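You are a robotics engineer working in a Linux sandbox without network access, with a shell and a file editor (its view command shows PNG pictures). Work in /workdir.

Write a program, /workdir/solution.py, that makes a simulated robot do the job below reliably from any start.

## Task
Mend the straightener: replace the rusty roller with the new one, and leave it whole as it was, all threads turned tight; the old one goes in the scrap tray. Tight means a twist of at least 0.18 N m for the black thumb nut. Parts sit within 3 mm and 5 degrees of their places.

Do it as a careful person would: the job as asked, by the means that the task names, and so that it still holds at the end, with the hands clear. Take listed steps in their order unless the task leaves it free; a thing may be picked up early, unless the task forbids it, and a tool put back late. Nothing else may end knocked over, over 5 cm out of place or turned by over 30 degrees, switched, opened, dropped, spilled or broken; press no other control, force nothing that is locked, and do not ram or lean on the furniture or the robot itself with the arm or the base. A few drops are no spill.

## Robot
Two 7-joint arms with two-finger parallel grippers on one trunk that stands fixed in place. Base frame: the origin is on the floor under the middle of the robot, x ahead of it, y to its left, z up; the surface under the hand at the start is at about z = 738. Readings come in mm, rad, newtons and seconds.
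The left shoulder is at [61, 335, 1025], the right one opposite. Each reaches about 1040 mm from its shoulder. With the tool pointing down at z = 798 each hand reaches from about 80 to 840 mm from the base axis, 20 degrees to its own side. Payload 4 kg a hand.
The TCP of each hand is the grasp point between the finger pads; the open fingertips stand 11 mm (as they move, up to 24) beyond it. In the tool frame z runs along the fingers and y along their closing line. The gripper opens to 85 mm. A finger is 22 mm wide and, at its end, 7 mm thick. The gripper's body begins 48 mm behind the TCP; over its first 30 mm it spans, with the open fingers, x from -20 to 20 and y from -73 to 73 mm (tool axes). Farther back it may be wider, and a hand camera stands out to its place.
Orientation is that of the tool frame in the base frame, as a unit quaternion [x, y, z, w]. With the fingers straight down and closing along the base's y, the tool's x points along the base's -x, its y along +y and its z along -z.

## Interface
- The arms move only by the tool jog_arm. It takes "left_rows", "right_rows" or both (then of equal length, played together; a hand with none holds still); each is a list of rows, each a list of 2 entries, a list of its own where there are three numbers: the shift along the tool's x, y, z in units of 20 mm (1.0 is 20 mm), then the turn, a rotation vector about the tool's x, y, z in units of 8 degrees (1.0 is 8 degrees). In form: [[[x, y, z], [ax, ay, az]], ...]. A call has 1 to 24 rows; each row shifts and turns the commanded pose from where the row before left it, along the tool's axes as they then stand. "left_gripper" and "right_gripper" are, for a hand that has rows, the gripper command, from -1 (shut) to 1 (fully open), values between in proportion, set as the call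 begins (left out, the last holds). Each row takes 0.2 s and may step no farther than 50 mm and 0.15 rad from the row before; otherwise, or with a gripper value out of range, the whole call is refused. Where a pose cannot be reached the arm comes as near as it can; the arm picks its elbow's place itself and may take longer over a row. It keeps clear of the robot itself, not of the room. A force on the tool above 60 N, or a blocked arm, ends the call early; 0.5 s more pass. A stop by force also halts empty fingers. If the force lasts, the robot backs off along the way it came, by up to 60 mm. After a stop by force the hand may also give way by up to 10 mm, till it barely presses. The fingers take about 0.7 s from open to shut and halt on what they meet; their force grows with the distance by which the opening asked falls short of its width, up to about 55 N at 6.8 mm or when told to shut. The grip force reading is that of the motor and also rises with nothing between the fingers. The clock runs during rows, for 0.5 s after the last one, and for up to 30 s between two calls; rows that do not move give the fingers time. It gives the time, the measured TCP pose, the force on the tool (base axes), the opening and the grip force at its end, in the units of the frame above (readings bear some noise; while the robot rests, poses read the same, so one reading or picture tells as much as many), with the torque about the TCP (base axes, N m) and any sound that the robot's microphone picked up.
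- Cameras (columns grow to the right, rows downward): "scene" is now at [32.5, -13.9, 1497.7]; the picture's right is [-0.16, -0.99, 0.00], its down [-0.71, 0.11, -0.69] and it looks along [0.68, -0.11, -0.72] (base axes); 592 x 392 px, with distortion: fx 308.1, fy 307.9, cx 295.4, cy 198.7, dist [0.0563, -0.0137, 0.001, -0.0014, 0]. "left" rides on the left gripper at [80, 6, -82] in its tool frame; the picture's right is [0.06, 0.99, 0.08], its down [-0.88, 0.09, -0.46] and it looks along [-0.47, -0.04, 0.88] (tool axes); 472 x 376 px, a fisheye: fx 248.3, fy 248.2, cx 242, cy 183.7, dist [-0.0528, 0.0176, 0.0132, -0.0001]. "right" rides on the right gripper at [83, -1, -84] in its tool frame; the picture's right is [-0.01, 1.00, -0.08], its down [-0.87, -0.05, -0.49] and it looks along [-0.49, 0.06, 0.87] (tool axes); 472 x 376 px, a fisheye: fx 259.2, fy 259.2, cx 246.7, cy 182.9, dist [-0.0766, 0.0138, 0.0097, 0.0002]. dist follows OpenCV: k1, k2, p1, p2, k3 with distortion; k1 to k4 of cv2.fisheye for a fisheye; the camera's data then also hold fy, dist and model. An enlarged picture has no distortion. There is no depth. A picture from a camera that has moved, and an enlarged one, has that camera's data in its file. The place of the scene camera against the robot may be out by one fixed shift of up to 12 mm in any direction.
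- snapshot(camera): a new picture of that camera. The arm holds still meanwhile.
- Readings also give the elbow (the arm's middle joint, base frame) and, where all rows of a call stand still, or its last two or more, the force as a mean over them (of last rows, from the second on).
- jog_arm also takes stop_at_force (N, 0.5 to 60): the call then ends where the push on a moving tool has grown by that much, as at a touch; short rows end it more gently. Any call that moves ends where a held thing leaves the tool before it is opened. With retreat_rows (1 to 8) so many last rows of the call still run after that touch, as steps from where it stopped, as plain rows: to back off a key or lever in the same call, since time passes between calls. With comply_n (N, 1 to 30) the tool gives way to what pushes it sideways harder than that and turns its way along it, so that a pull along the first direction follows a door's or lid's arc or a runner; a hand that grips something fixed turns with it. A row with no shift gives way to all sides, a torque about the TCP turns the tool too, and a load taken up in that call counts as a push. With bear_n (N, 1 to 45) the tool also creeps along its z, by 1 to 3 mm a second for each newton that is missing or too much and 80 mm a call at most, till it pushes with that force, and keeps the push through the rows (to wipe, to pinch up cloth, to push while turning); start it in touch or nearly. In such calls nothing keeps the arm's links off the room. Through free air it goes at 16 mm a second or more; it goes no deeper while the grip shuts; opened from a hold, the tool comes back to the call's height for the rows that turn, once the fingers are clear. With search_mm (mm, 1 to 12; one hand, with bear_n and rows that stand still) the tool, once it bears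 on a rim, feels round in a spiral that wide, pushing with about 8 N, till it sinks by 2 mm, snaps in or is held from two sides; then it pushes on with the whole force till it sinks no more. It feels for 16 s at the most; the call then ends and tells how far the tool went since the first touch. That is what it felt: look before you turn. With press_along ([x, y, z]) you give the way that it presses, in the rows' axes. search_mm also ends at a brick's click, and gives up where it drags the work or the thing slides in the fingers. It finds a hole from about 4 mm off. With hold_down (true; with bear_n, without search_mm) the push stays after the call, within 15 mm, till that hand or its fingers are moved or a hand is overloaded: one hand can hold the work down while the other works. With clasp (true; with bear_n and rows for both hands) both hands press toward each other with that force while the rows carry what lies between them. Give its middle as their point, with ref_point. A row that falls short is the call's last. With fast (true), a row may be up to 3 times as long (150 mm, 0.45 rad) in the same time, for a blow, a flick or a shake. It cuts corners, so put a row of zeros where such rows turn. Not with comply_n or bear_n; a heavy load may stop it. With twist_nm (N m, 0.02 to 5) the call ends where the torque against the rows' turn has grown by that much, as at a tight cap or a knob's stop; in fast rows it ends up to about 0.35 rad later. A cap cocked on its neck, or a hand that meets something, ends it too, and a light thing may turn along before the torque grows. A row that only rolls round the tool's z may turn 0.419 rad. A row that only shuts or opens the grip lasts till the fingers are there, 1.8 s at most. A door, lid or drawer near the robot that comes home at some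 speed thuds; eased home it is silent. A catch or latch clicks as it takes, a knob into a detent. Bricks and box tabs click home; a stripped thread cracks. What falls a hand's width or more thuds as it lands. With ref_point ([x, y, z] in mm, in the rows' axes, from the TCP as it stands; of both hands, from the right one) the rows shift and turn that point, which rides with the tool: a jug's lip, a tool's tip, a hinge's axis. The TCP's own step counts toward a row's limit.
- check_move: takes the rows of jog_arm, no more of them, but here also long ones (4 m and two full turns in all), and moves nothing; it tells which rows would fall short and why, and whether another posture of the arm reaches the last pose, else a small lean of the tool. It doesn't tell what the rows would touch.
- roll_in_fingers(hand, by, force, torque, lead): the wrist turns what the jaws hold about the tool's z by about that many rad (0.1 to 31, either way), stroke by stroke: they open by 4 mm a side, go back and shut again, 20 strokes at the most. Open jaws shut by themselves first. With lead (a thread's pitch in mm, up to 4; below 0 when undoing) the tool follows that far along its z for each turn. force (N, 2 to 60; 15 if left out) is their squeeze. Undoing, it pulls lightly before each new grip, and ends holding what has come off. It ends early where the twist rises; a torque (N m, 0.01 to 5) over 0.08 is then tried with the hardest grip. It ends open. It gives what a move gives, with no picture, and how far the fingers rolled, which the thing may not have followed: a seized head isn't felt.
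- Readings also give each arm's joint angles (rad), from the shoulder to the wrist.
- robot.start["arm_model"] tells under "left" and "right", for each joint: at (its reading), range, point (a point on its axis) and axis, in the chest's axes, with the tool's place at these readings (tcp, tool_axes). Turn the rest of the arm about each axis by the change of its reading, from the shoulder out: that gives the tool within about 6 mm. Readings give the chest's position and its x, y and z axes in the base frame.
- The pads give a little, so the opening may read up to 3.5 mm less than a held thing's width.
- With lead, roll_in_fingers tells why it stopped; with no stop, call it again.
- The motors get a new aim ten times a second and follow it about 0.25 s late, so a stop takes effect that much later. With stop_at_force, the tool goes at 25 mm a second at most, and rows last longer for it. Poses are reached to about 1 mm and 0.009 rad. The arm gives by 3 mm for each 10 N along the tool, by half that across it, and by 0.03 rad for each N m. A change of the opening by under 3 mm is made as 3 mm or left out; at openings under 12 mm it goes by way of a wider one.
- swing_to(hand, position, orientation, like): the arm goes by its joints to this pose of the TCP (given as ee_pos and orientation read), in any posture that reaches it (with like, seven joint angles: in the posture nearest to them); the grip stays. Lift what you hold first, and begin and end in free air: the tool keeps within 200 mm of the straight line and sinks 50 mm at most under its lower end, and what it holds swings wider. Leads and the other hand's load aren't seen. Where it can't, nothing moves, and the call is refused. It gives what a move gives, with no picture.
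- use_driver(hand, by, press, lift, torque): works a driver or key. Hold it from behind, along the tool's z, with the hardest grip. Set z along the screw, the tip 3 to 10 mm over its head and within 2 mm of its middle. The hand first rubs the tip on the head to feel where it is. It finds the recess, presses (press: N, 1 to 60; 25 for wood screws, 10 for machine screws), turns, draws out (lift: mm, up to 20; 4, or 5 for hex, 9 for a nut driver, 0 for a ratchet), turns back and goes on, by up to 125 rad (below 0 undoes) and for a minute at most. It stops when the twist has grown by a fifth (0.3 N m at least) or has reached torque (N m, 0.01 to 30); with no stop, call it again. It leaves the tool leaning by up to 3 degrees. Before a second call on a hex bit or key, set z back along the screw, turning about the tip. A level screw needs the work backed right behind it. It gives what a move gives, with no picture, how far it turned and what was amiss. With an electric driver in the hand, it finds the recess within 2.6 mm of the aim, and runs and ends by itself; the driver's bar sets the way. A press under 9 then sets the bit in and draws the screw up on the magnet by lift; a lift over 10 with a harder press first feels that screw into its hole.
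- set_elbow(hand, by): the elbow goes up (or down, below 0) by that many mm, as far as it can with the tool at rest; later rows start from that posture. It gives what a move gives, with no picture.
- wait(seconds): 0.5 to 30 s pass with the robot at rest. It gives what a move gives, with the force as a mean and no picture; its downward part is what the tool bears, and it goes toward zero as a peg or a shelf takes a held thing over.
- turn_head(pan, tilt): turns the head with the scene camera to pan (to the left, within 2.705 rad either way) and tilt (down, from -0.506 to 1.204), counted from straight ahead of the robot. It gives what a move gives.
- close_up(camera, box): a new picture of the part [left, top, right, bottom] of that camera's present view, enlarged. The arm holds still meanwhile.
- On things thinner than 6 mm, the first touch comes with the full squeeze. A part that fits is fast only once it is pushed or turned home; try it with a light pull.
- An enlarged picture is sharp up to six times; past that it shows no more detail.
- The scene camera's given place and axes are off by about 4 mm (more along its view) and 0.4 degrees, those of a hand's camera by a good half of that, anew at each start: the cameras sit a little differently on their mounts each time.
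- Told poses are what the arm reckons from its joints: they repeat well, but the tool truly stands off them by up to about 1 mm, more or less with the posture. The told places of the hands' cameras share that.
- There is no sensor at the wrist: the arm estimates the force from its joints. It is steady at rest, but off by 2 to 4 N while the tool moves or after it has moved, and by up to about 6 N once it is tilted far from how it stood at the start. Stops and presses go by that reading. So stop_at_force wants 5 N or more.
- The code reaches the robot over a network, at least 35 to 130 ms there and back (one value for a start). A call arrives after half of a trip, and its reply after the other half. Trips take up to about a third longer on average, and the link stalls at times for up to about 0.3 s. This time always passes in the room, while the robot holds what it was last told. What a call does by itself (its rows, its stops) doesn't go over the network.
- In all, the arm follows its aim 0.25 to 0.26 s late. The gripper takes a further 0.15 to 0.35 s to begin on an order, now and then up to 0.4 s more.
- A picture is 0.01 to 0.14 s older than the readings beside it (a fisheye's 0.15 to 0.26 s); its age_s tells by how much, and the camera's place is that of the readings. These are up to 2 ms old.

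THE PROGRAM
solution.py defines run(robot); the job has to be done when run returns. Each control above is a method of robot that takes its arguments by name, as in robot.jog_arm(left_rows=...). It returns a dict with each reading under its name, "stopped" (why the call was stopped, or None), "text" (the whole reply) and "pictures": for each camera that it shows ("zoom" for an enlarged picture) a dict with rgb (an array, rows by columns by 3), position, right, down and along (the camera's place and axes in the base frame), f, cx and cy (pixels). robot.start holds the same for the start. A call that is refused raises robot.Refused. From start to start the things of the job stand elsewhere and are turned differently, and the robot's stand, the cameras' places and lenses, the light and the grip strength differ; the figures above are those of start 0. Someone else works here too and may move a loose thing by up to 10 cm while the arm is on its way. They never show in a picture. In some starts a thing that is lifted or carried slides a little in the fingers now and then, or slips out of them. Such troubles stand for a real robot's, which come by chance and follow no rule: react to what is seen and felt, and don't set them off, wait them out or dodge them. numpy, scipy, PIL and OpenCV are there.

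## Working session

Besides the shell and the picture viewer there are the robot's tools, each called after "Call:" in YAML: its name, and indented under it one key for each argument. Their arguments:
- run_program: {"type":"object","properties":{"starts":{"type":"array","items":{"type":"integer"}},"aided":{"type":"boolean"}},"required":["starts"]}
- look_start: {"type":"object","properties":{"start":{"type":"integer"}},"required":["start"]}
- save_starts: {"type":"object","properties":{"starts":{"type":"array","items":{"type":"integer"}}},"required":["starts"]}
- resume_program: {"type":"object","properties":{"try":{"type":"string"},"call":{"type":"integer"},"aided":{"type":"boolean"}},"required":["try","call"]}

Start 0 reads:
clock: 0.0
left_ee_pos: [448.5, 104.1, 1096.5]
left_orientation: [0.0, 1.0, -0.001, 0.001]
left_ft_force: [0.0, 0.0, -0.1]
left_torque: [0.01, -0.01, 0.02]
left_grip_width: 85.3
left_grip_force: 0.0
left_joint angles: [0.255, 0.356, -0.41, 1.29, 0.14, 1.522, 2.494]
left_elbow: [201.0, 299.0, 1420.0]
right_ee_pos: [464.4, -421.0, 1074.9]
right_orientation: [0.0, 1.0, 0.0, 0.0]
right_ft_force: [0.0, -0.1, -0.1]
right_torque: [0.0, -0.01, 0.01]
right_grip_width: 85.3
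right_grip_force: 0.1
right_joint angles: [0.567, 0.38, 1.159, 1.503, -0.349, 1.485, -2.546]
right_elbow: [201.1, -251.3, 1412.9]
chest position: [0.1, 0.1, 1024.9]
chest axes: [[1.0, 0.0, 0.0], [0.0, 1.0, 0.0], [0.0, 0.0, 1.0]]
head pan, tilt: [-0.155, 0.805]
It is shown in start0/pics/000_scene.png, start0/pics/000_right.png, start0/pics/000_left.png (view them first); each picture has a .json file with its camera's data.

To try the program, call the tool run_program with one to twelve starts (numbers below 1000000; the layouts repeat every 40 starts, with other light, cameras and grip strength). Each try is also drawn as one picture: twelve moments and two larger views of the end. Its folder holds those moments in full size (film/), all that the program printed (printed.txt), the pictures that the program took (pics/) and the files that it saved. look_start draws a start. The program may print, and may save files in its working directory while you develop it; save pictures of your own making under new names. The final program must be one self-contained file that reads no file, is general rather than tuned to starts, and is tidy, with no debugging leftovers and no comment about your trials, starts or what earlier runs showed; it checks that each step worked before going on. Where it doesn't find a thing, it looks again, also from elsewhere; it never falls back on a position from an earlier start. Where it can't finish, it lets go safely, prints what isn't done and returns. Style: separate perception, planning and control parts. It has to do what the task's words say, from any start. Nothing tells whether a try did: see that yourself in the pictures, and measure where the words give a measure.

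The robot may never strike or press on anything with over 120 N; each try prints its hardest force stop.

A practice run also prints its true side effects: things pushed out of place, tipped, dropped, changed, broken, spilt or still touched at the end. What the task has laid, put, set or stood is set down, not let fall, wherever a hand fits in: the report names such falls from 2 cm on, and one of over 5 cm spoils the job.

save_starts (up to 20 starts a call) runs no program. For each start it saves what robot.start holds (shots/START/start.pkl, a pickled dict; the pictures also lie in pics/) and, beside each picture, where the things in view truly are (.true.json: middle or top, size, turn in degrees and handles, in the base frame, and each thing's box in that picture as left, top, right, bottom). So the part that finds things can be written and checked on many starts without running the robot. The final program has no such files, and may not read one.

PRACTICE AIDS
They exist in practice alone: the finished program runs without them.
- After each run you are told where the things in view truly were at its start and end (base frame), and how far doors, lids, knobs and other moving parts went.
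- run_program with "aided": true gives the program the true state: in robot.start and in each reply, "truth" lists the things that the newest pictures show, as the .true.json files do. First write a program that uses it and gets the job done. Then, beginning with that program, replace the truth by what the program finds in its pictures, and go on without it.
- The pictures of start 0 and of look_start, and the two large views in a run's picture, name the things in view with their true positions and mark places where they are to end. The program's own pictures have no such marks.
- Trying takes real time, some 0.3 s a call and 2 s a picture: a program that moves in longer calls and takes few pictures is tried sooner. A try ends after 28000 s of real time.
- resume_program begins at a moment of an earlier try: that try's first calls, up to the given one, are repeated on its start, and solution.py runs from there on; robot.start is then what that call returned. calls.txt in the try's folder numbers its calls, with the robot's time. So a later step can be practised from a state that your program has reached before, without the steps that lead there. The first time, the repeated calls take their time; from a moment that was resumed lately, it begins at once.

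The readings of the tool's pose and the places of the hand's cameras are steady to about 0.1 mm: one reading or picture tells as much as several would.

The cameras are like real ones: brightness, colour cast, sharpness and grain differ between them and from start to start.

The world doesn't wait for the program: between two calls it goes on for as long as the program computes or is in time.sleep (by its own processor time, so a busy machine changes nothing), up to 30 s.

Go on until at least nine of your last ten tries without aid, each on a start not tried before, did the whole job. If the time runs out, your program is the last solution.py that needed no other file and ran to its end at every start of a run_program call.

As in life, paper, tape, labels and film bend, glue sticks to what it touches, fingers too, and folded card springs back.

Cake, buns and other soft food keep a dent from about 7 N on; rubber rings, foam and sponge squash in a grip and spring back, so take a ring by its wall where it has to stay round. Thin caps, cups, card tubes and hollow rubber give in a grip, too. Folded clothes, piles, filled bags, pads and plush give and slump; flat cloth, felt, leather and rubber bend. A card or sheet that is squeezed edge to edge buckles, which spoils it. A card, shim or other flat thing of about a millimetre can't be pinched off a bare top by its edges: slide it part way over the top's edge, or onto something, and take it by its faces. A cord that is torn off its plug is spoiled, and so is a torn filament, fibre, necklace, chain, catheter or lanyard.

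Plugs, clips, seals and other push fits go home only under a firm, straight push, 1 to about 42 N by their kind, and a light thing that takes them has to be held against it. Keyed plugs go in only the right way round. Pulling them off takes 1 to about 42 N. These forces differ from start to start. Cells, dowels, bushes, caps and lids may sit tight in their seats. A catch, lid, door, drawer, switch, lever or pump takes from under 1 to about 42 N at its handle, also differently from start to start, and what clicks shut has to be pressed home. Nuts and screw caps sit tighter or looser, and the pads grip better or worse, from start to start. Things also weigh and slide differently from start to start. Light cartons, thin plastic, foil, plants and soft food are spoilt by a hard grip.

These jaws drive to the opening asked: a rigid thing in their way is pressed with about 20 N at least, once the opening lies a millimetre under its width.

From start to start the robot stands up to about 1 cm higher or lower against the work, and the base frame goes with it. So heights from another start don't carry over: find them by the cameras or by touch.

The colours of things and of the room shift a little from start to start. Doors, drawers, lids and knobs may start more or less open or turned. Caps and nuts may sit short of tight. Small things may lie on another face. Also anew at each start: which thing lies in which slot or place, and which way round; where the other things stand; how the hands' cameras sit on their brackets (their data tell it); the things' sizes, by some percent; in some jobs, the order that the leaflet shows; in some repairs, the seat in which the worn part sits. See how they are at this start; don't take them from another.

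```bash
cd /workdir; ls -laR . | head -50; cat start0/pics/*.json; nproc; free -g; python3 -c "import cv2, scipy, numpy; print(cv2.__version__, scipy.__version__, numpy.__version__)"; python3 --version; pip list 2>/dev/null
```

```text
.:
total 16
drwxr-xr-x  4 agent agent 4096 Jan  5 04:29 .
drwxr-xr-x 22 root  root  4096 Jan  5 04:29 ..
drwxr-xr-x  2 agent agent 4096 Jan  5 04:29 pics
drwxr-xr-x  3 agent agent 4096 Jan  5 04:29 start0

./pics:
total 8
drwxr-xr-x 2 agent agent 4096 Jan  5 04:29 .
drwxr-xr-x 4 agent agent 4096 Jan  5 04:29 ..

./start0:
total 12
drwxr-xr-x 3 agent agent 4096 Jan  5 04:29 .
drwxr-xr-x 4 agent agent 4096 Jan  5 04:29 ..
drwxr-xr-x 2 agent agent 4096 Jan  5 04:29 pics

./start0/pics:
total 772
drwxr-xr-x 2 agent agent   4096 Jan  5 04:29 .
drwxr-xr-x 3 agent agent   4096 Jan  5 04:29 ..
-rw-r--r-- 1 agent agent    274 Jan  1  1970 000_left.json
-rw-r--r-- 1 agent agent 250483 Jan  1  1970 000_left.png
-rw-r--r-- 1 agent agent    272 Jan  1  1970 000_right.json
-rw-r--r-- 1 agent agent 218404 Jan  1  1970 000_right.png
-rw-r--r-- 1 agent agent    272 Jan  1  1970 000_scene.json
-rw-r--r-- 1 agent agent 291037 Jan  1  1970 000_scene.png
{"position": [369.0, 109.4, 1177.5], "right": [-0.0618, 0.9947, -0.0822], "down": [0.8828, 0.093, 0.4605], "along": [0.4657, -0.0441, -0.8838], "f": 248.3, "cx": 242.0, "cy": 183.7, "fy": 248.2, "dist": [-0.0528, 0.0176, 0.0132, -0.0001], "model": "fisheye", "age_s": 0.215}{"position": [381.3, -423.0, 1159.8], "right": [0.0109, 0.997, 0.0767], "down": [0.8698, -0.0474, 0.4912], "along": [0.4933, 0.0613, -0.8677], "f": 259.2, "cx": 246.7, "cy": 182.9, "fy": 259.2, "dist": [-0.0766, 0.0138, 0.0097, 0.0002], "model": "fisheye", "age_s": 0.209}{"position": [32.5, -13.9, 1497.7], "right": [-0.1555, -0.9878, 0.0],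 "down": [-0.712, 0.1121, -0.6932], "along": [0.6847, -0.1078, -0.7208], "f": 308.1, "cx": 295.4, "cy": 198.7, "fy": 307.9, "dist": [0.0563, -0.0137, 0.001, -0.0014, 0], "model": "radial", "age_s": 0.05}2
               total        used        free      shared  buff/cache   available
Mem:               3           0           3           0           0           3
Swap:              0           0           0
4.12.0 1.16.1 2.3.5
Python 3.13.15
```

View /workdir/start0/pics/000_scene.png

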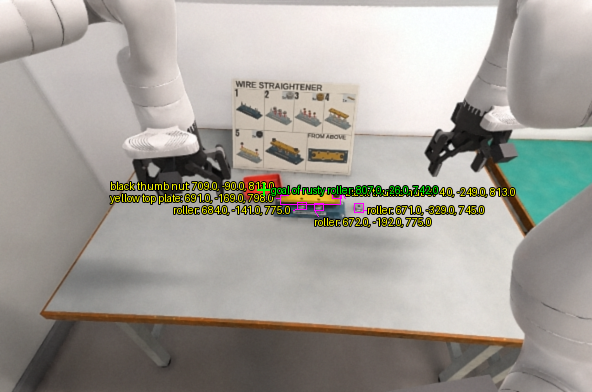

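View /workdir/start0/pics/000_right.png

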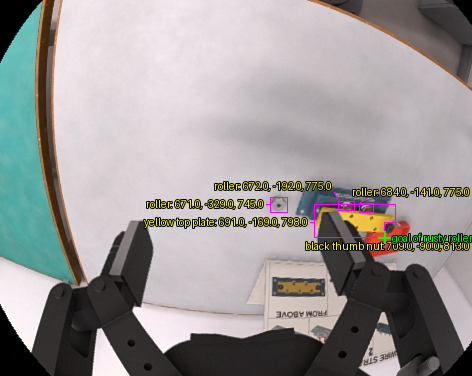

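View /workdir/start0/pics/000_left.png

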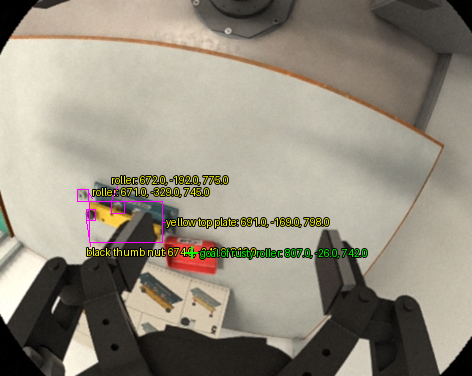

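Call:
save_starts:
  starts: [0,1,2,3,4,5,6,7,8,9,10,11,12,13,14,15,16,17,18,19]

```text
shots/0: start.pkl, pics/000_scene.true.json, pics/000_right.true.json, pics/000_left.true.json
shots/1: start.pkl, pics/000_scene.true.json, pics/000_right.true.json, pics/000_left.true.json
shots/2: start.pkl, pics/000_scene.true.json, pics/000_right.true.json, pics/000_left.true.json
shots/3: start.pkl, pics/000_scene.true.json, pics/000_right.true.json, pics/000_left.true.json
shots/4: start.pkl, pics/000_scene.true.json, pics/000_right.true.json, pics/000_left.true.json
shots/5: start.pkl, pics/000_scene.true.json, pics/000_right.true.json, pics/000_left.true.json
shots/6: start.pkl, pics/000_scene.true.json, pics/000_right.true.json, pics/000_left.true.json
shots/7: start.pkl, pics/000_scene.true.json, pics/000_right.true.json, pics/000_left.true.json
shots/8: start.pkl, pics/000_scene.true.json, pics/000_right.true.json, pics/000_left.true.json
shots/9: start.pkl, pics/000_scene.true.json, pics/000_right.true.json, pics/000_left.true.json
shots/10: start.pkl, pics/000_scene.true.json, pics/000_right.true.json, pics/000_left.true.json
shots/11: start.pkl, pics/000_scene.true.json, pics/000_right.true.json, pics/000_left.true.json
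shots/12: start.pkl, pics/000_scene.true.json, pics/000_right.true.json, pics/000_left.true.json
shots/13: start.pkl, pics/000_scene.true.json, pics/000_right.true.json, pics/000_left.true.json
shots/14: start.pkl, pics/000_scene.true.json, pics/000_right.true.json, pics/000_left.true.json
shots/15: start.pkl, pics/000_scene.true.json, pics/000_right.true.json, pics/000_left.true.json
shots/16: start.pkl, pics/000_scene.true.json, pics/000_right.true.json, pics/000_left.true.json
shots/17: start.pkl, pics/000_scene.true.json, pics/000_right.true.json, pics/000_left.true.json
shots/18: start.pkl, pics/000_scene.true.json, pics/000_right.true.json, pics/000_left.true.json
shots/19: start.pkl, pics/000_scene.true.json, pics/000_right.true.json, pics/000_left.true.json
```

Call:
look_start:
  start: 1

```text
clock: 0.0
left_ee_pos: [426.5, 173.5, 1074.7]
left_orientation: [-0.001, 1.0, -0.001, 0.002]
left_ft_force: [0.1, 0.2, 0.0]
left_torque: [-0.03, 0.03, 0.0]
left_grip_width: 85.1
left_grip_force: 0.0
left_joint angles: [0.042, 0.243, -0.464, 1.515, 0.11, 1.407, 2.627]
left_elbow: [158.0, 332.0, 1433.9]
right_ee_pos: [506.7, -290.9, 1027.0]
right_orientation: [0.004, 1.0, 0.003, -0.001]
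right_ft_force: [0.1, 0.0, -0.3]
right_torque: [-0.05, 0.01, -0.01]
right_grip_width: 85.1
right_grip_force: 0.1
right_joint angles: [-0.637, 0.709, -1.36, 1.457, 0.688, 1.52, 2.435]
right_elbow: [269.9, -499.0, 1348.0]
chest position: [0.0, 0.1, 1024.8]
chest axes: [[1.0, 0.0001, 0.0], [-0.0001, 1.0, 0.0], [0.0, 0.0, 1.0]]
head pan, tilt: [-0.115, 0.869]
pictures: runs/002_start1/pics/000_scene.png, runs/002_start1/pics/000_right.png, runs/002_start1/pics/000_left.png
```

```bash
cd /workdir; ls -R shots/0 runs; cat shots/0/pics/000_scene.true.json; echo; cat shots/1/pics/000_scene.true.json; echo; python3 -c "
import pickle
s=pickle.load(open('shots/0/start.pkl','rb'))
for k,v in s.items():
    if k=='pictures':
        for c,p in v.items(): print(c,{a:(b if a!='rgb' else b.shape) for a,b in p.items()})
    else: print(k,repr(v))
"
```

```text
runs:
002_start1

runs/002_start1:
pics

runs/002_start1/pics:
000_left.json
000_left.png
000_right.json
000_right.png
000_scene.json
000_scene.png

shots/0:
pics
start.pkl

shots/0/pics:
000_left.json
000_left.png
000_left.true.json
000_right.json
000_right.png
000_right.true.json
000_scene.json
000_scene.png
000_scene.true.json
{"time_s": 0.0, "things": [{"name": "roller", "centre": [671.0, -329.0, 745.0], "size": [28.0, 28.0, 14.0], "yaw": -80.0, "tilt": 0, "foot_top_z": [738.0, 752.0], "box": [354, 203, 363, 212]}, {"name": "roller", "centre": [684.0, -141.0, 775.0], "size": [28.0, 28.0, 14.0], "yaw": -102.0, "tilt": 0, "foot_top_z": [768.0, 782.0], "box": [297, 202, 306, 209]}, {"name": "roller", "centre": [672.0, -192.0, 775.0], "size": [28.0, 28.0, 14.0], "yaw": -102.0, "tilt": 0, "foot_top_z": [768.0, 782.0], "box": [314, 203, 323, 210]}, {"name": "yellow top plate", "centre": [691.0, -169.0, 798.0], "size": [185.0, 42.0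, 10.0], "yaw": -102.0, "tilt": 0, "foot_top_z": [793.0, 803.0], "box": [280, 190, 340, 204]}, {"name": "black thumb nut", "centre": [709.0, -90.0, 813.0], "size": [24.0, 24.0, 17.0], "yaw": -167.0, "tilt": 0, "foot_top_z": [804.0, 821.0], "box": [281, 188, 288, 195]}, {"name": "black thumb nut", "centre": [674.0, -249.0, 813.0], "size": [24.0, 24.0, 17.0], "yaw": 63.0, "tilt": 0, "foot_top_z": [805.0, 822.0], "box": [332, 190, 341, 198]}, {"name": "scrap", "top": [807.0, -26.0, 742.0], "size": [124.0, 87.0], "yaw": -90.0}]}
{"time_s": 0.0, "things": [{"name": "roller", "centre": [623.0, -47.0, 785.0], "size": [29.0, 29.0, 14.0], "yaw": -95.0, "tilt": 0, "foot_top_z": [778.0, 792.0], "box": [279, 194, 287, 200]}, {"name": "roller", "centre": [562.0, -289.0, 754.0], "size": [29.0, 29.0, 14.0], "yaw": 102.0, "tilt": 0, "foot_top_z": [747.0, 761.0], "box": [345, 204, 354, 212]}, {"name": "yellow top plate", "centre": [635.0, -75.0, 808.0], "size": [186.0, 42.0, 10.0], "yaw": -95.0, "tilt": 0, "foot_top_z": [803.0, 813.0], "box": [264, 183, 316, 195]}, {"name": "black thumb nut", "centre": [642.0, 6.0, 822.0], "size": [24.0, 24.0, 17.0], "yaw": 135.0, "tilt": 0, "foot_top_z": [814.0, 831.0], "box": [264, 183, 271, 189]}, {"name": "black thumb nut", "centre": [627.0, -157.0, 822.0], "size": [24.0, 24.0, 17.0], "yaw": -95.0, "tilt": 0, "foot_top_z": [813.0, 830.0], "box": [310, 182, 316, 189]}, {"name": "rusty roller", "centre": [619.0, -100.0, 785.0], "size": [29.0, 29.0, 14.0], "yaw": -95.0, "tilt": 0, "foot_top_z": [778.0, 792.0], "box": [293, 194, 302, 199]}, {"name": "scrap", "top": [652.0, 127.0, 751.0], "size": [123.0, 93.0], "yaw": -118.0}, {"name": "scrap tray", "centre": [652.0, 127.0, 761.0], "size": [129.0, 99.0, 28.0], "yaw": -118.0, "tilt": 0, "foot_top_z": [747.0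, 775.0], "box": [215, 182, 257, 214]}]}
stopped None
text 'clock: 0.0\nleft_ee_pos: [448.5, 104.1, 1096.5]\nleft_orientation: [0.0, 1.0, -0.001, 0.001]\nleft_ft_force: [0.0, 0.0, -0.1]\nleft_torque: [0.01, -0.01, 0.02]\nleft_grip_width: 85.3\nleft_grip_force: 0.0\nleft_joint angles: [0.255, 0.356, -0.41, 1.29, 0.14, 1.522, 2.494]\nleft_elbow: [201.0, 299.0, 1420.0]\nright_ee_pos: [464.4, -421.0, 1074.9]\nright_orientation: [0.0, 1.0, 0.0, 0.0]\nright_ft_force: [0.0, -0.1, -0.1]\nright_torque: [0.0, -0.01, 0.01]\nright_grip_width: 85.3\nright_grip_force: 0.1\nright_joint angles: [0.567, 0.38, 1.159, 1.503, -0.349, 1.485, -2.546]\nright_elbow: [201.1, -251.3, 1412.9]\nchest position: [0.1, 0.1, 1024.9]\nchest axes: [[1.0, 0.0, 0.0], [0.0, 1.0, 0.0], [0.0, 0.0, 1.0]]\nhead pan, tilt: [-0.155, 0.805]'
clock 0.0
left_ee_pos [448.5, 104.1, 1096.5]
left_orientation [0.0, 1.0, -0.001, 0.001]
left_ft_force [0.0, 0.0, -0.1]
left_torque [0.01, -0.01, 0.02]
left_grip_width 85.3
left_grip_force 0.0
left_joint angles [0.255, 0.356, -0.41, 1.29, 0.14, 1.522, 2.494]
left_elbow [201.0, 299.0, 1420.0]
right_ee_pos [464.4, -421.0, 1074.9]
right_orientation [0.0, 1.0, 0.0, 0.0]
right_ft_force [0.0, -0.1, -0.1]
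right_torque [0.0, -0.01, 0.01]
right_grip_width 85.3
right_grip_force 0.1
right_joint angles [0.567, 0.38, 1.159, 1.503, -0.349, 1.485, -2.546]
right_elbow [201.1, -251.3, 1412.9]
chest position [0.1, 0.1, 1024.9]
chest axes [[1.0, 0.0, 0.0], [0.0, 1.0, 0.0], [0.0, 0.0, 1.0]]
head pan, tilt [-0.155, 0.805]
scene {'position': array([  32.5,  -13.9, 1497.7]), 'right': array([-0.1555, -0.9878,  0.    ]), 'down': array([-0.712 ,  0.1121, -0.6932]), 'along': array([ 0.6847, -0.1078, -0.7208]), 'f': 308.1, 'cx': 295.4, 'cy': 198.7, 'fy': 307.9, 'dist': array([ 0.0563, -0.0137,  0.001 , -0.0014,  0.    ]), 'model': 'radial', 'age_s': 0.05, 'rgb': (392, 592, 3)}
right {'position': array([ 381.3, -423. , 1159.8]), 'right': array([0.0109, 0.997 , 0.0767]), 'down': array([ 0.8698, -0.0474,  0.4912]), 'along': array([ 0.4933,  0.0613, -0.8677]), 'f': 259.2, 'cx': 246.7, 'cy': 182.9, 'fy': 259.2, 'dist': array([-0.0766,  0.0138,  0.0097,  0.0002]), 'model': 'fisheye', 'age_s': 0.209, 'rgb': (376, 472, 3)}
left {'position': array([ 369. ,  109.4, 1177.5]), 'right': array([-0.0618,  0.9947, -0.0822]), 'down': array([0.8828, 0.093 , 0.4605]), 'along': array([ 0.4657, -0.0441, -0.8838]), 'f': 248.3, 'cx': 242.0, 'cy': 183.7, 'fy': 248.2, 'dist': array([-0.0528,  0.0176,  0.0132, -0.0001]), 'model': 'fisheye', 'age_s': 0.215, 'rgb': (376, 472, 3)}
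arm_model {'left': {'at': [0.25447, 0.35675, -0.4098, 1.2891, 0.1398, 1.52158, 2.4932], 'range': [[-3.05433, 3.05433], [-2.19911, 2.19911], [-3.05433, 3.05433], [0.03491, 2.53073], [-3.05433, 3.05433], [-2.04204, 2.04204], [-3.05433, 3.05433]], 'point': [[60.0, 330.0, -128.4], [61.4, 335.2, 0.0], [134.1, 322.9, 197.1], [201.4, 299.3, 395.1], [363.7, 168.6, 386.2], [448.0, 104.7, 381.2], [448.1, 104.3, 213.7]], 'axis': [[0.0, 0.0, -1.0], [0.2518, 0.9678, 0.0], [0.338, -0.0879, 0.937], [0.5922, 0.7937, -0.1391], [0.7966, -0.6026, -0.0472], [0.6033, 0.7975, 0.0001], [0.0016, -0.0011, -1.0]], 'slides': [False, False, False, False, False, False, False], 'tcp': [448.4, 104.2, 71.7], 'tool_axes': [[-1.0, -0.0007, -0.0016], [-0.0007, 1.0, -0.0011], [0.0016, -0.0011, -1.0]]}, 'right': {'at': [0.56741, 0.38066, 1.15942, 1.5022, -0.34907, 1.48545, -2.54626], 'range': [[-3.05433, 3.05433], [-2.19911, 2.19911], [-3.05433, 3.05433], [0.03491, 2.53073], [-3.05433, 3.05433], [-2.04204, 2.04204], [-3.05433, 3.05433]], 'point': [[60.0, -330.0, -128.4], [62.9, -334.5, 0.0], [132.2, -297.9, 195.3], [201.4, -250.8, 388.5], [376.6, -362.2, 368.6], [464.1, -421.2, 359.7], [464.3, -421.1, 192.2]], 'axis': [[0.0, 0.0, 1.0], [-0.5374, 0.8433, 0.0], [-0.3134, -0.1997, -0.9284], [0.5028, 0.7945, -0.3406], [-0.8252, 0.5585, 0.0847], [0.5605, 0.8281, 0.0002], [-0.0006, 0.0001, 1.0]], 'slides': [False, False, False, False, False, False, False], 'tcp': [464.4, -421.1, 50.2], 'tool_axes': [[-1.0, -0.0003, -0.0006], [-0.0003, 1.0, -0.0001], [0.0006, -0.0001, -1.0]]}}
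```

Call:
save_starts:
  starts: [20,21,22,23,24,25,26,27,28,29,30,31,32,33,34,35,36,37,38,39]

```text
shots/20: start.pkl, pics/000_scene.true.json, pics/000_right.true.json, pics/000_left.true.json
shots/21: start.pkl, pics/000_scene.true.json, pics/000_right.true.json, pics/000_left.true.json
shots/22: start.pkl, pics/000_scene.true.json, pics/000_right.true.json, pics/000_left.true.json
shots/23: start.pkl, pics/000_scene.true.json, pics/000_right.true.json, pics/000_left.true.json
shots/24: start.pkl, pics/000_scene.true.json, pics/000_right.true.json, pics/000_left.true.json
shots/25: start.pkl, pics/000_scene.true.json, pics/000_right.true.json, pics/000_left.true.json
shots/26: start.pkl, pics/000_scene.true.json, pics/000_right.true.json, pics/000_left.true.json
shots/27: start.pkl, pics/000_scene.true.json, pics/000_right.true.json, pics/000_left.true.json
shots/28: start.pkl, pics/000_scene.true.json, pics/000_right.true.json, pics/000_left.true.json
shots/29: start.pkl, pics/000_scene.true.json, pics/000_right.true.json, pics/000_left.true.json
shots/30: start.pkl, pics/000_scene.true.json, pics/000_right.true.json, pics/000_left.true.json
shots/31: start.pkl, pics/000_scene.true.json, pics/000_right.true.json, pics/000_left.true.json
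shots/32: start.pkl, pics/000_scene.true.json, pics/000_right.true.json, pics/000_left.true.json
shots/33: start.pkl, pics/000_scene.true.json, pics/000_right.true.json, pics/000_left.true.json
shots/34: start.pkl, pics/000_scene.true.json, pics/000_right.true.json, pics/000_left.true.json
shots/35: start.pkl, pics/000_scene.true.json, pics/000_right.true.json, pics/000_left.true.json
shots/36: start.pkl, pics/000_scene.true.json, pics/000_right.true.json, pics/000_left.true.json
shots/37: start.pkl, pics/000_scene.true.json, pics/000_right.true.json, pics/000_left.true.json
shots/38: start.pkl, pics/000_scene.true.json, pics/000_right.true.json, pics/000_left.true.json
shots/39: start.pkl, pics/000_scene.true.json, pics/000_right.true.json, pics/000_left.true.json
```

```bash
cd /workdir; mkdir -p dev; cat > dev/summ.py <<'E'
import json,pickle,glob
for s in range(40):
    th={}
    for c in ['scene','left','right']:
        for t in json.load(open(f'shots/{s}/pics/000_{c}.true.json'))['things']:
            k=(t['name'],tuple(t.get('centre',t.get('top'))))
            th[k]=t
    st=pickle.load(open(f'shots/{s}/start.pkl','rb'))
    print('==',s,'L',st['left_ee_pos'],'R',st['right_ee_pos'],st['chest position'])
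    for k,t in sorted(th.items()):
        if k[0]=='scrap tray': continue
        print('   ',k[0],[int(x) for x in k[1]],[int(x) for x in t['size']],t['yaw'],t.get('tilt'))
E
python3 dev/summ.py
python3 - <<'E'
import cv2,numpy as np
for b in range(2):
    ims=[]
    for s in range(b*20,b*20+20):
        im=cv2.imread(f'/workdir/shots/{s}/pics/000_scene.png')[60:300,130:470].copy()
        cv2.putText(im,str(s),(5,20),0,0.7,(0,0,255),2)
        ims.append(im)
    cv2.imwrite(f'/workdir/pics/scenes{b}.png',np.vstack([np.hstack(ims[i*5:i*5+5]) for i in range(4)]))
E
```

```text
== 0 L [448.5, 104.1, 1096.5] R [464.4, -421.0, 1074.9] [0.1, 0.1, 1024.9]
    black thumb nut [674, -249, 813] [24, 24, 17] 63.0 0
    black thumb nut [709, -90, 813] [24, 24, 17] -167.0 0
    roller [671, -329, 745] [28, 28, 14] -80.0 0
    roller [672, -192, 775] [28, 28, 14] -102.0 0
    roller [684, -141, 775] [28, 28, 14] -102.0 0
    scrap [807, -26, 742] [124, 87] -90.0 None
    yellow top plate [691, -169, 798] [185, 42, 10] -102.0 0
== 1 L [426.5, 173.5, 1074.7] R [506.7, -290.9, 1027.0] [0.0, 0.1, 1024.8]
    black thumb nut [627, -157, 822] [24, 24, 17] -95.0 0
    black thumb nut [642, 6, 822] [24, 24, 17] 135.0 0
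    roller [562, -289, 754] [29, 29, 14] 102.0 0
    roller [623, -47, 785] [29, 29, 14] -95.0 0
    rusty roller [619, -100, 785] [29, 29, 14] -95.0 0
    scrap [652, 127, 751] [123, 93] -118.0 None
    yellow top plate [635, -75, 808] [186, 42, 10] -95.0 0
== 2 L [509.5, 189.5, 1032.6] R [464.0, -283.5, 1091.9] [0.2, 0.0, 1024.9]
    black thumb nut [674, -43, 806] [24, 24, 17] -81.0 0
    black thumb nut [698, -204, 807] [24, 24, 17] 122.0 0
    roller [669, -99, 769] [28, 28, 14] -81.0 0
    roller [676, -151, 769] [28, 28, 14] -81.0 0
    roller [815, -249, 739] [28, 28, 14] -138.0 0
    scrap [796, 185, 736] [122, 87] -86.0 None
    yellow top plate [686, -123, 793] [186, 42, 10] -81.0 0
== 3 L [434.8, 149.0, 1075.9] R [431.2, -331.1, 1088.7] [0.0, 0.0, 1025.0]
    black thumb nut [589, -227, 814] [26, 26, 19] 135.0 0
    black thumb nut [610, -51, 813] [26, 26, 19] 68.0 0
    roller [588, -109, 772] [31, 31, 15] -97.0 0
    roller [645, -242, 739] [31, 31, 15] -63.0 0
    rusty roller [581, -166, 772] [31, 31, 15] -97.0 0
    scrap [678, 137, 735] [118, 89] -108.0 None
    yellow top plate [599, -139, 798] [202, 45, 11] -97.0 0
== 4 L [517.3, 165.6, 1023.5] R [467.1, -278.1, 1043.9] [0.2, 0.0, 1024.8]
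    black thumb nut [701, -175, 809] [24, 24, 17] 118.0 0
    black thumb nut [728, -15, 808] [24, 24, 17] -99.0 0
    brass spacer [706, -66, 783] [17, 17, 10] -99.0 0
    roller [627, -54, 741] [28, 28, 14] 51.0 0
    roller [697, -118, 771] [28, 28, 14] -99.0 0
    roller [706, -66, 771] [28, 28, 14] -99.0 0
    scrap [727, 162, 738] [123, 88] -90.0 None
    yellow top plate [715, -95, 794] [185, 42, 10] -99.0 0
== 5 L [539.9, 59.2, 1112.4] R [465.7, -279.9, 1040.7] [0.1, -0.1, 1024.8]
    black thumb nut [670, -279, 812] [23, 23, 17] -99.0 0
    black thumb nut [694, -121, 813] [23, 23, 17] -15.0 0
    leaflet [844, -248, 863] [393, 180, 248] -98.0 0
    roller [540, -391, 746] [28, 28, 14] 82.0 0
    roller [672, -172, 776] [28, 28, 14] -99.0 0
    rusty roller [664, -224, 776] [28, 28, 14] -99.0 0
    scrap [771, 126, 743] [120, 93] -113.0 None
    yellow top plate [682, -200, 799] [182, 41, 10] -99.0 0
== 6 L [505.5, 200.1, 1046.3] R [498.9, -215.5, 1043.5] [0.0, 0.1, 1024.8]
    black thumb nut [675, 38, 825] [25, 25, 18] 23.0 0
    black thumb nut [712, -133, 824] [25, 25, 18] -78.0 0
    roller [673, -23, 785] [31, 31, 15] -78.0 0
    rusty roller [685, -79, 785] [31, 31, 15] -78.0 0
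    scrap [663, 169, 748] [122, 92] -99.0 None
    yellow top plate [694, -48, 810] [199, 45, 11] -78.0 0
== 7 L [450.3, 91.8, 1106.0] R [402.5, -223.5, 1098.7] [0.1, -0.0, 1024.8]
    black thumb nut [597, -238, 821] [27, 27, 19] -97.0 0
    black thumb nut [620, -56, 821] [27, 27, 19] -97.0 0
    roller [524, -97, 745] [32, 32, 16] -92.0 0
    roller [597, -115, 779] [32, 32, 16] -97.0 0
    rusty roller [589, -175, 779] [32, 32, 16] -97.0 0
    scrap [681, 181, 741] [115, 90] -65.0 None
    yellow top plate [608, -147, 806] [210, 47, 12] -97.0 0
== 8 L [455.2, 64.2, 1106.3] R [472.2, -384.0, 1081.0] [-0.0, -0.1, 1024.8]
    black thumb nut [638, -291, 821] [24, 24, 17] -105.0 0
    black thumb nut [679, -134, 822] [24, 24, 17] 128.0 0
    roller [638, -235, 784] [28, 28, 14] -105.0 0
    roller [652, -184, 784] [28, 28, 14] -105.0 0
    roller [765, -178, 754] [28, 28, 14] 103.0 0
    scrap [803, 0, 751] [119, 92] -131.0 None
    yellow top plate [658, -213, 807] [185, 42, 10] -105.0 0
== 9 L [449.7, 96.0, 1087.8] R [436.5, -397.1, 1122.8] [0.0, 0.1, 1024.8]
    black thumb nut [624, -288, 826] [27, 27, 19] -99.0 0
    black thumb nut [653, -105, 826] [27, 27, 19] -99.0 0
    brass spacer [618, -224, 798] [19, 19, 11] -99.0 0
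    roller [608, -468, 749] [32, 32, 16] 180.0 0
    roller [618, -224, 784] [32, 32, 16] -99.0 0
    roller [628, -164, 784] [32, 32, 16] -99.0 0
    scrap [591, 110, 745] [119, 91] -78.0 None
    yellow top plate [638, -197, 810] [211, 47, 12] -99.0 0
== 10 L [514.5, 175.0, 1025.4] R [460.6, -289.5, 1023.9] [0.0, 0.1, 1024.9]
    black thumb nut [689, -159, 814] [25, 25, 18] 129.0 0
    black thumb nut [700, 13, 812] [25, 25, 18] -94.0 0
    brass spacer [678, -100, 786] [18, 18, 11] -94.0 0
    roller [643, -232, 741] [30, 30, 15] 94.0 0
    roller [678, -100, 773] [30, 30, 15] -94.0 0
    roller [682, -44, 773] [30, 30, 15] -94.0 0
    scrap [676, 172, 738] [118, 87] -110.0 None
    yellow top plate [694, -73, 798] [196, 44, 11] -94.0 0
== 11 L [421.9, 182.8, 1076.5] R [488.7, -238.7, 1045.8] [0.0, -0.1, 1024.9]
    black thumb nut [605, 87, 823] [27, 27, 19] -13.0 0
    black thumb nut [616, -98, 822] [27, 27, 19] 87.0 0
    brass spacer [593, 24, 793] [19, 19, 11] -87.0 0
    brass spacer [596, -37, 793] [19, 19, 11] -87.0 0
    roller [541, -62, 745] [32, 32, 16] -101.0 0
    roller [593, 24, 780] [32, 32, 16] -87.0 0
    roller [596, -37, 780] [32, 32, 16] -87.0 0
    scrap [546, 234, 741] [118, 88] -32.0 None
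    yellow top plate [610, -6, 806] [211, 47, 12] -87.0 0
== 12 L [442.0, 126.0, 1082.9] R [444.0, -313.3, 1074.8] [0.3, 0.0, 1024.8]
    black thumb nut [688, -71, 815] [24, 24, 18] -76.0 0
    black thumb nut [728, -234, 816] [24, 24, 18] 145.0 0
    roller [580, -188, 745] [29, 29, 15] -168.0 0
    roller [688, -130, 777] [29, 29, 15] -76.0 0
    rusty roller [701, -183, 777] [29, 29, 15] -76.0 0
    scrap [629, 59, 742] [119, 93] -52.0 None
    yellow top plate [708, -153, 801] [191, 43, 11] -76.0 0
== 13 L [430.5, 162.1, 1067.7] R [450.8, -303.5, 1074.6] [0.0, 0.0, 1024.6]
    black thumb nut [615, -206, 808] [24, 24, 17] -92.0 0
    black thumb nut [622, -40, 808] [24, 24, 17] 172.0 0
    roller [442, -250, 739] [29, 29, 14] -175.0 0
    roller [603, -149, 770] [29, 29, 14] -92.0 0
    roller [606, -95, 770] [29, 29, 14] -92.0 0
    scrap [686, 201, 736] [121, 88] -117.0 None
    yellow top plate [618, -123, 794] [189, 42, 11] -92.0 0
== 14 L [438.0, 138.6, 1058.9] R [445.0, -311.3, 1093.2] [-0.1, -0.0, 1024.8]
    black thumb nut [641, -247, 822] [24, 24, 17] 85.0 0
    black thumb nut [666, -83, 823] [24, 24, 17] 40.0 0
    roller [576, -422, 753] [29, 29, 14] -154.0 0
    roller [635, -190, 784] [29, 29, 14] -99.0 0
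    roller [644, -136, 784] [29, 29, 14] -99.0 0
    scrap [629, 187, 750] [117, 90] -74.0 None
    yellow top plate [653, -165, 808] [189, 42, 11] -99.0 0
== 15 L [429.3, 163.8, 1054.8] R [511.9, -182.2, 1043.4] [-0.1, -0.1, 1024.8]
    black thumb nut [674, 61, 818] [24, 24, 17] 121.0 0
    black thumb nut [691, -102, 817] [24, 24, 17] -84.0 0
    roller [540, -86, 750] [28, 28, 14] 21.0 0
    roller [666, 5, 780] [28, 28, 14] -84.0 0
    roller [671, -48, 780] [28, 28, 14] -84.0 0
    scrap [727, 295, 746] [116, 91] -84.0 None
    yellow top plate [682, -20, 803] [186, 42, 10] -84.0 0
== 16 L [376.4, 3.9, 1018.7] R [439.0, -320.5, 1044.8] [-0.1, 0.1, 1024.8]
    black thumb nut [617, -301, 811] [25, 25, 18] 34.0 0
    black thumb nut [625, -131, 810] [25, 25, 18] -74.0 0
    brass spacer [605, -243, 783] [18, 18, 10] -93.0 0
    roller [605, -243, 771] [30, 30, 15] -93.0 0
    roller [608, -188, 771] [30, 30, 15] -93.0 0
    roller [772, -356, 739] [30, 30, 15] 38.0 0
    scrap [582, 59, 736] [119, 90] -86.0 None
    yellow top plate [621, -216, 795] [193, 43, 11] -93.0 0
== 17 L [497.1, 219.4, 1064.1] R [408.5, -212.7, 1082.7] [-0.1, -0.0, 1024.6]
    black thumb nut [691, 10, 816] [23, 23, 17] -176.0 0
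    black thumb nut [728, -145, 817] [23, 23, 17] -45.0 0
    roller [637, -57, 750] [28, 28, 14] -85.0 0
    roller [690, -45, 779] [28, 28, 14] -77.0 0
    roller [702, -96, 779] [28, 28, 14] -77.0 0
    scrap [592, 158, 746] [121, 92] -81.0 None
    yellow top plate [709, -67, 802] [182, 41, 10] -77.0 0
== 18 L [468.8, 275.3, 1047.6] R [434.5, -150.3, 1104.7] [0.0, 0.1, 1024.7]
    black thumb nut [584, 100, 821] [23, 23, 17] -150.0 0
    black thumb nut [594, -60, 821] [23, 23, 17] 70.0 0
    leaflet [759, -80, 875] [406, 186, 256] -85.0 0
    roller [577, -7, 784] [28, 28, 14] -86.0 0
    roller [614, -153, 754] [28, 28, 14] 134.0 0
    rusty roller [574, 45, 784] [28, 28, 14] -86.0 0
    scrap [695, 267, 751] [117, 89] -44.0 None
    yellow top plate [589, 20, 807] [182, 41, 10] -86.0 0
== 19 L [538.7, 69.4, 1116.0] R [434.8, -324.8, 1062.5] [-0.1, 0.1, 1024.6]
    black thumb nut [699, -264, 826] [27, 27, 19] -6.0 0
    black thumb nut [724, -83, 827] [27, 27, 19] -63.0 0
    brass spacer [692, -201, 797] [19, 19, 11] -98.0 0
    roller [541, -426, 749] [32, 32, 16] 114.0 0
    roller [692, -201, 783] [32, 32, 16] -98.0 0
    rusty roller [700, -142, 783] [32, 32, 16] -98.0 0
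    scrap [639, 95, 745] [116, 89] -119.0 None
    yellow top plate [712, -174, 809] [209, 47, 12] -98.0 0
== 20 L [448.3, 102.1, 1055.8] R [495.9, -222.9, 1064.5] [-0.0, -0.0, 1024.7]
    black thumb nut [617, -198, 825] [26, 26, 19] 47.0 0
    black thumb nut [646, -23, 824] [26, 26, 19] -99.0 0
    brass spacer [612, -137, 797] [19, 19, 11] -99.0 0
    leaflet [823, -235, 868] [396, 182, 250] -80.0 0
    roller [534, -225, 751] [31, 31, 16] -147.0 0
    roller [612, -137, 784] [31, 31, 16] -99.0 0
    roller [621, -79, 784] [31, 31, 16] -99.0 0
    scrap [666, 192, 747] [117, 88] -85.0 None
    yellow top plate [631, -110, 809] [203, 45, 11] -99.0 0
== 21 L [438.2, 140.4, 1096.5] R [471.5, -271.0, 1094.1] [-0.1, -0.0, 1024.7]
    black thumb nut [676, 61, 814] [25, 25, 18] -78.0 0
    black thumb nut [711, -109, 814] [25, 25, 18] -78.0 0
    roller [578, -167, 742] [30, 30, 15] -108.0 0
    roller [674, 1, 775] [30, 30, 15] -78.0 0
    roller [685, -55, 775] [30, 30, 15] -78.0 0
    scrap [559, 150, 739] [117, 88] -99.0 None
    yellow top plate [694, -24, 799] [198, 44, 11] -78.0 0
== 22 L [427.2, 170.3, 1060.3] R [472.3, -269.6, 1052.5] [-0.1, -0.0, 1025.0]
    black thumb nut [676, -164, 827] [25, 25, 18] -145.0 0
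    black thumb nut [677, 11, 826] [25, 25, 18] -90.0 0
    roller [661, -105, 786] [30, 30, 15] -90.0 0
    roller [662, -48, 786] [30, 30, 15] -90.0 0
    roller [669, -225, 754] [30, 30, 15] 180.0 0
    scrap [635, 154, 750] [120, 94] -36.0 None
    yellow top plate [676, -77, 811] [199, 45, 11] -90.0 0
== 23 L [524.7, 143.6, 1012.2] R [465.5, -280.6, 1015.7] [-0.2, 0.2, 1024.8]
    black thumb nut [692, -239, 815] [27, 27, 19] -101.0 0
    black thumb nut [727, -60, 817] [27, 27, 19] 134.0 0
    brass spacer [689, -176, 787] [19, 19, 11] -101.0 0
    brass spacer [700, -118, 787] [19, 19, 11] -101.0 0
    roller [618, -96, 740] [32, 32, 16] 40.0 0
    roller [689, -176, 774] [32, 32, 16] -101.0 0
    roller [700, -118, 774] [32, 32, 16] -101.0 0
    scrap [853, 89, 736] [116, 93] -123.0 None
    yellow top plate [710, -150, 800] [208, 47, 12] -101.0 0
== 24 L [433.1, 157.2, 1071.8] R [476.6, -260.6, 1057.2] [0.1, 0.1, 1024.9]
    black thumb nut [631, -161, 816] [24, 24, 17] -92.0 0
    black thumb nut [636, 6, 816] [24, 24, 17] -92.0 0
    leaflet [812, -181, 883] [452, 207, 286] -93.0 0
    roller [536, -183, 747] [29, 29, 15] -128.0 0
    roller [619, -104, 778] [29, 29, 15] -92.0 0
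    roller [621, -50, 778] [29, 29, 15] -92.0 0
    scrap [544, 118, 744] [122, 91] -66.0 None
    yellow top plate [634, -78, 802] [190, 43, 11] -92.0 0
== 25 L [434.8, 149.1, 1105.2] R [474.6, -265.2, 1072.4] [-0.0, -0.0, 1024.8]
    black thumb nut [613, -185, 816] [26, 26, 19] -73.0 0
    black thumb nut [644, -7, 815] [26, 26, 19] -100.0 0
    leaflet [788, -221, 863] [414, 190, 261] -98.0 0
    roller [500, -175, 740] [32, 32, 16] 90.0 0
    roller [608, -122, 774] [32, 32, 16] -100.0 0
    roller [618, -64, 774] [32, 32, 16] -100.0 0
    scrap [610, 170, 736] [119, 87] -64.0 None
    yellow top plate [628, -96, 799] [206, 46, 12] -100.0 0
== 26 L [530.1, 122.5, 1022.5] R [407.4, -214.0, 1088.8] [-0.0, -0.0, 1024.9]
    black thumb nut [687, -58, 810] [24, 24, 17] -81.0 0
    black thumb nut [714, -223, 810] [24, 24, 17] 47.0 0
    roller [640, -447, 741] [29, 29, 15] 65.0 0
    roller [682, -116, 772] [29, 29, 15] -81.0 0
    rusty roller [691, -169, 772] [29, 29, 15] -81.0 0
    scrap [644, 132, 738] [123, 90] -121.0 None
    yellow top plate [701, -140, 796] [190, 43, 11] -81.0 0
== 27 L [495.5, 222.8, 1044.0] R [492.4, -228.9, 1041.6] [-0.0, -0.0, 1024.8]
    black thumb nut [619, 53, 826] [27, 27, 19] -4.0 0
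    black thumb nut [630, -131, 826] [27, 27, 19] -86.0 0
    brass spacer [607, -10, 798] [19, 19, 11] -86.0 0
    brass spacer [611, -70, 798] [19, 19, 11] -86.0 0
    roller [572, -222, 750] [32, 32, 16] 15.0 0
    roller [611, -70, 784] [32, 32, 16] -86.0 0
    rusty roller [607, -10, 784] [32, 32, 16] -86.0 0
    scrap [571, 245, 746] [116, 89] -115.0 None
    yellow top plate [624, -39, 811] [210, 47, 12] -86.0 0
== 28 L [375.0, 21.0, 1040.7] R [433.6, -327.5, 1061.2] [-0.0, 0.1, 1024.7]
    black thumb nut [607, -296, 822] [24, 24, 17] -94.0 0
    black thumb nut [618, -133, 824] [24, 24, 17] -94.0 0
    roller [581, -354, 754] [28, 28, 14] -178.0 0
    roller [597, -240, 785] [28, 28, 14] -94.0 0
    rusty roller [600, -187, 785] [28, 28, 14] -94.0 0
    scrap [654, 61, 751] [115, 88] -104.0 None
    yellow top plate [612, -214, 808] [186, 42, 10] -94.0 0
== 29 L [451.9, 84.4, 1083.3] R [408.2, -211.8, 1092.9] [-0.0, -0.0, 1024.7]
    black thumb nut [682, -60, 820] [24, 24, 17] -137.0 0
    black thumb nut [721, -220, 818] [24, 24, 17] 129.0 0
    roller [682, -117, 780] [29, 29, 14] -77.0 0
    roller [694, -170, 780] [29, 29, 14] -77.0 0
    scrap [583, 99, 747] [121, 90] -91.0 None
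    yellow top plate [701, -140, 804] [188, 42, 11] -77.0 0
== 30 L [435.7, 148.9, 1110.9] R [422.7, -181.1, 1096.2] [-0.0, -0.1, 1024.9]
    black thumb nut [601, -175, 826] [26, 26, 19] -21.0 0
    black thumb nut [605, 2, 825] [26, 26, 19] 22.0 0
    leaflet [787, -223, 879] [427, 196, 270] -81.0 0
    roller [588, -115, 785] [31, 31, 15] -91.0 0
    roller [589, -58, 785] [31, 31, 15] -91.0 0
    roller [604, -335, 752] [31, 31, 15] 86.0 0
    scrap [703, 214, 748] [117, 92] -87.0 None
    yellow top plate [603, -87, 810] [202, 45, 11] -91.0 0
== 31 L [507.6, 193.3, 1034.7] R [447.2, -308.6, 1116.8] [0.2, -0.1, 1025.0]
    black thumb nut [631, 7, 828] [25, 25, 18] -89.0 0
    black thumb nut [634, -168, 829] [25, 25, 18] 47.0 0
    roller [590, -248, 756] [30, 30, 15] -69.0 0
    roller [617, -52, 788] [30, 30, 15] -89.0 0
    roller [618, -109, 788] [30, 30, 15] -89.0 0
    scrap [549, 134, 752] [117, 89] -72.0 None
    yellow top plate [632, -81, 813] [199, 45, 11] -89.0 0
== 32 L [425.8, 173.6, 1089.5] R [421.6, -183.7, 1070.1] [-0.2, -0.2, 1024.7]
    black thumb nut [602, -133, 820] [23, 23, 17] 69.0 0
    black thumb nut [616, 27, 821] [23, 23, 17] 75.0 0
    roller [598, -26, 783] [28, 28, 14] -95.0 0
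    roller [603, -274, 754] [28, 28, 14] -74.0 0
    rusty roller [593, -78, 783] [28, 28, 14] -95.0 0
    scrap [723, 163, 751] [120, 91] -49.0 None
    yellow top plate [609, -53, 806] [182, 41, 10] -95.0 0
== 33 L [519.4, 160.5, 1006.3] R [462.0, -287.1, 1056.4] [-0.0, 0.1, 1024.8]
    black thumb nut [668, -89, 817] [26, 26, 19] -84.0 0
    black thumb nut [701, -267, 816] [26, 26, 19] -79.0 0
    roller [597, -119, 741] [32, 32, 16] -123.0 0
    roller [675, -210, 775] [32, 32, 16] -79.0 0
    rusty roller [664, -152, 775] [32, 32, 16] -79.0 0
    scrap [773, 113, 737] [115, 90] -97.0 None
    yellow top plate [685, -178, 801] [206, 46, 12] -79.0 0
== 34 L [509.2, 191.3, 1009.9] R [421.2, -185.3, 1068.2] [0.1, 0.0, 1024.8]
    black thumb nut [675, 54, 815] [25, 25, 18] -128.0 0
    black thumb nut [686, -117, 815] [25, 25, 18] -74.0 0
    brass spacer [664, -5, 788] [18, 18, 10] -86.0 0
    roller [628, -165, 743] [30, 30, 15] 7.0 0
    roller [664, -5, 775] [30, 30, 15] -86.0 0
    roller [668, -60, 775] [30, 30, 15] -86.0 0
    scrap [580, 188, 740] [117, 93] -99.0 None
    yellow top plate [680, -32, 800] [194, 44, 11] -86.0 0
== 35 L [445.7, 112.1, 1085.0] R [451.9, -301.7, 1052.4] [0.0, -0.0, 1024.8]
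    black thumb nut [614, -178, 817] [25, 25, 18] -63.0 0
    black thumb nut [623, -8, 816] [25, 25, 18] -93.0 0
    roller [603, -120, 777] [30, 30, 15] -93.0 0
    rusty roller [606, -65, 777] [30, 30, 15] -93.0 0
    scrap [650, 75, 742] [123, 88] 175.0 None
    yellow top plate [619, -93, 801] [194, 44, 11] -93.0 0
== 36 L [502.7, 204.5, 1041.0] R [412.2, -204.0, 1108.4] [0.0, -0.1, 1024.8]
    black thumb nut [676, 40, 827] [26, 26, 18] -156.0 0
    black thumb nut [705, -134, 825] [26, 26, 18] -81.0 0
    roller [667, -227, 752] [31, 31, 15] -170.0 0
    roller [671, -21, 785] [31, 31, 15] -81.0 0
    roller [680, -77, 785] [31, 31, 15] -81.0 0
    scrap [678, 192, 749] [114, 90] -129.0 None
    yellow top plate [690, -47, 811] [201, 45, 11] -81.0 0
== 37 L [433.5, 152.9, 1106.3] R [466.1, -279.5, 1028.1] [-0.0, 0.1, 1024.8]
    black thumb nut [610, -211, 830] [26, 26, 18] -165.0 0
    black thumb nut [620, -35, 829] [26, 26, 18] 132.0 0
    brass spacer [602, -93, 801] [18, 18, 11] -93.0 0
    roller [599, -150, 788] [31, 31, 15] -93.0 0
    roller [680, -24, 755] [31, 31, 15] -74.0 0
    rusty roller [602, -93, 788] [31, 31, 15] -93.0 0
    scrap [585, 91, 751] [123, 92] -61.0 None
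    yellow top plate [615, -123, 813] [201, 45, 11] -93.0 0
== 38 L [434.9, 148.3, 1085.5] R [487.3, -241.3, 1016.1] [-0.1, -0.1, 1024.9]
    black thumb nut [607, 73, 819] [26, 26, 19] -88.0 0
    black thumb nut [613, -107, 820] [26, 26, 19] 56.0 0
    brass spacer [594, 11, 791] [19, 19, 11] -88.0 0
    brass spacer [596, -47, 791] [19, 19, 11] -88.0 0
    leaflet [848, -113, 877] [446, 204, 281] -98.0 0
    roller [555, -208, 744] [31, 31, 16] -155.0 0
    roller [596, -47, 778] [31, 31, 16] -88.0 0
    rusty roller [594, 11, 778] [31, 31, 16] -88.0 0
    scrap [543, 212, 740] [119, 93] -71.0 None
    yellow top plate [610, -17, 804] [205, 46, 12] -88.0 0
== 39 L [453.8, 74.5, 1057.1] R [448.5, -306.7, 1116.4] [0.2, 0.1, 1024.8]
    black thumb nut [674, -264, 828] [26, 26, 19] 35.0 0
    black thumb nut [691, -86, 829] [26, 26, 19] -142.0 0
    brass spacer [665, -203, 801] [19, 19, 11] -95.0 0
    roller [590, -373, 754] [31, 31, 16] -98.0 0
    roller [670, -145, 787] [31, 31, 16] -95.0 0
    rusty roller [665, -203, 787] [31, 31, 16] -95.0 0
    scrap [660, 94, 750] [115, 89] -128.0 None
    yellow top plate [682, -175, 813] [204, 46, 11] -95.0 0
```

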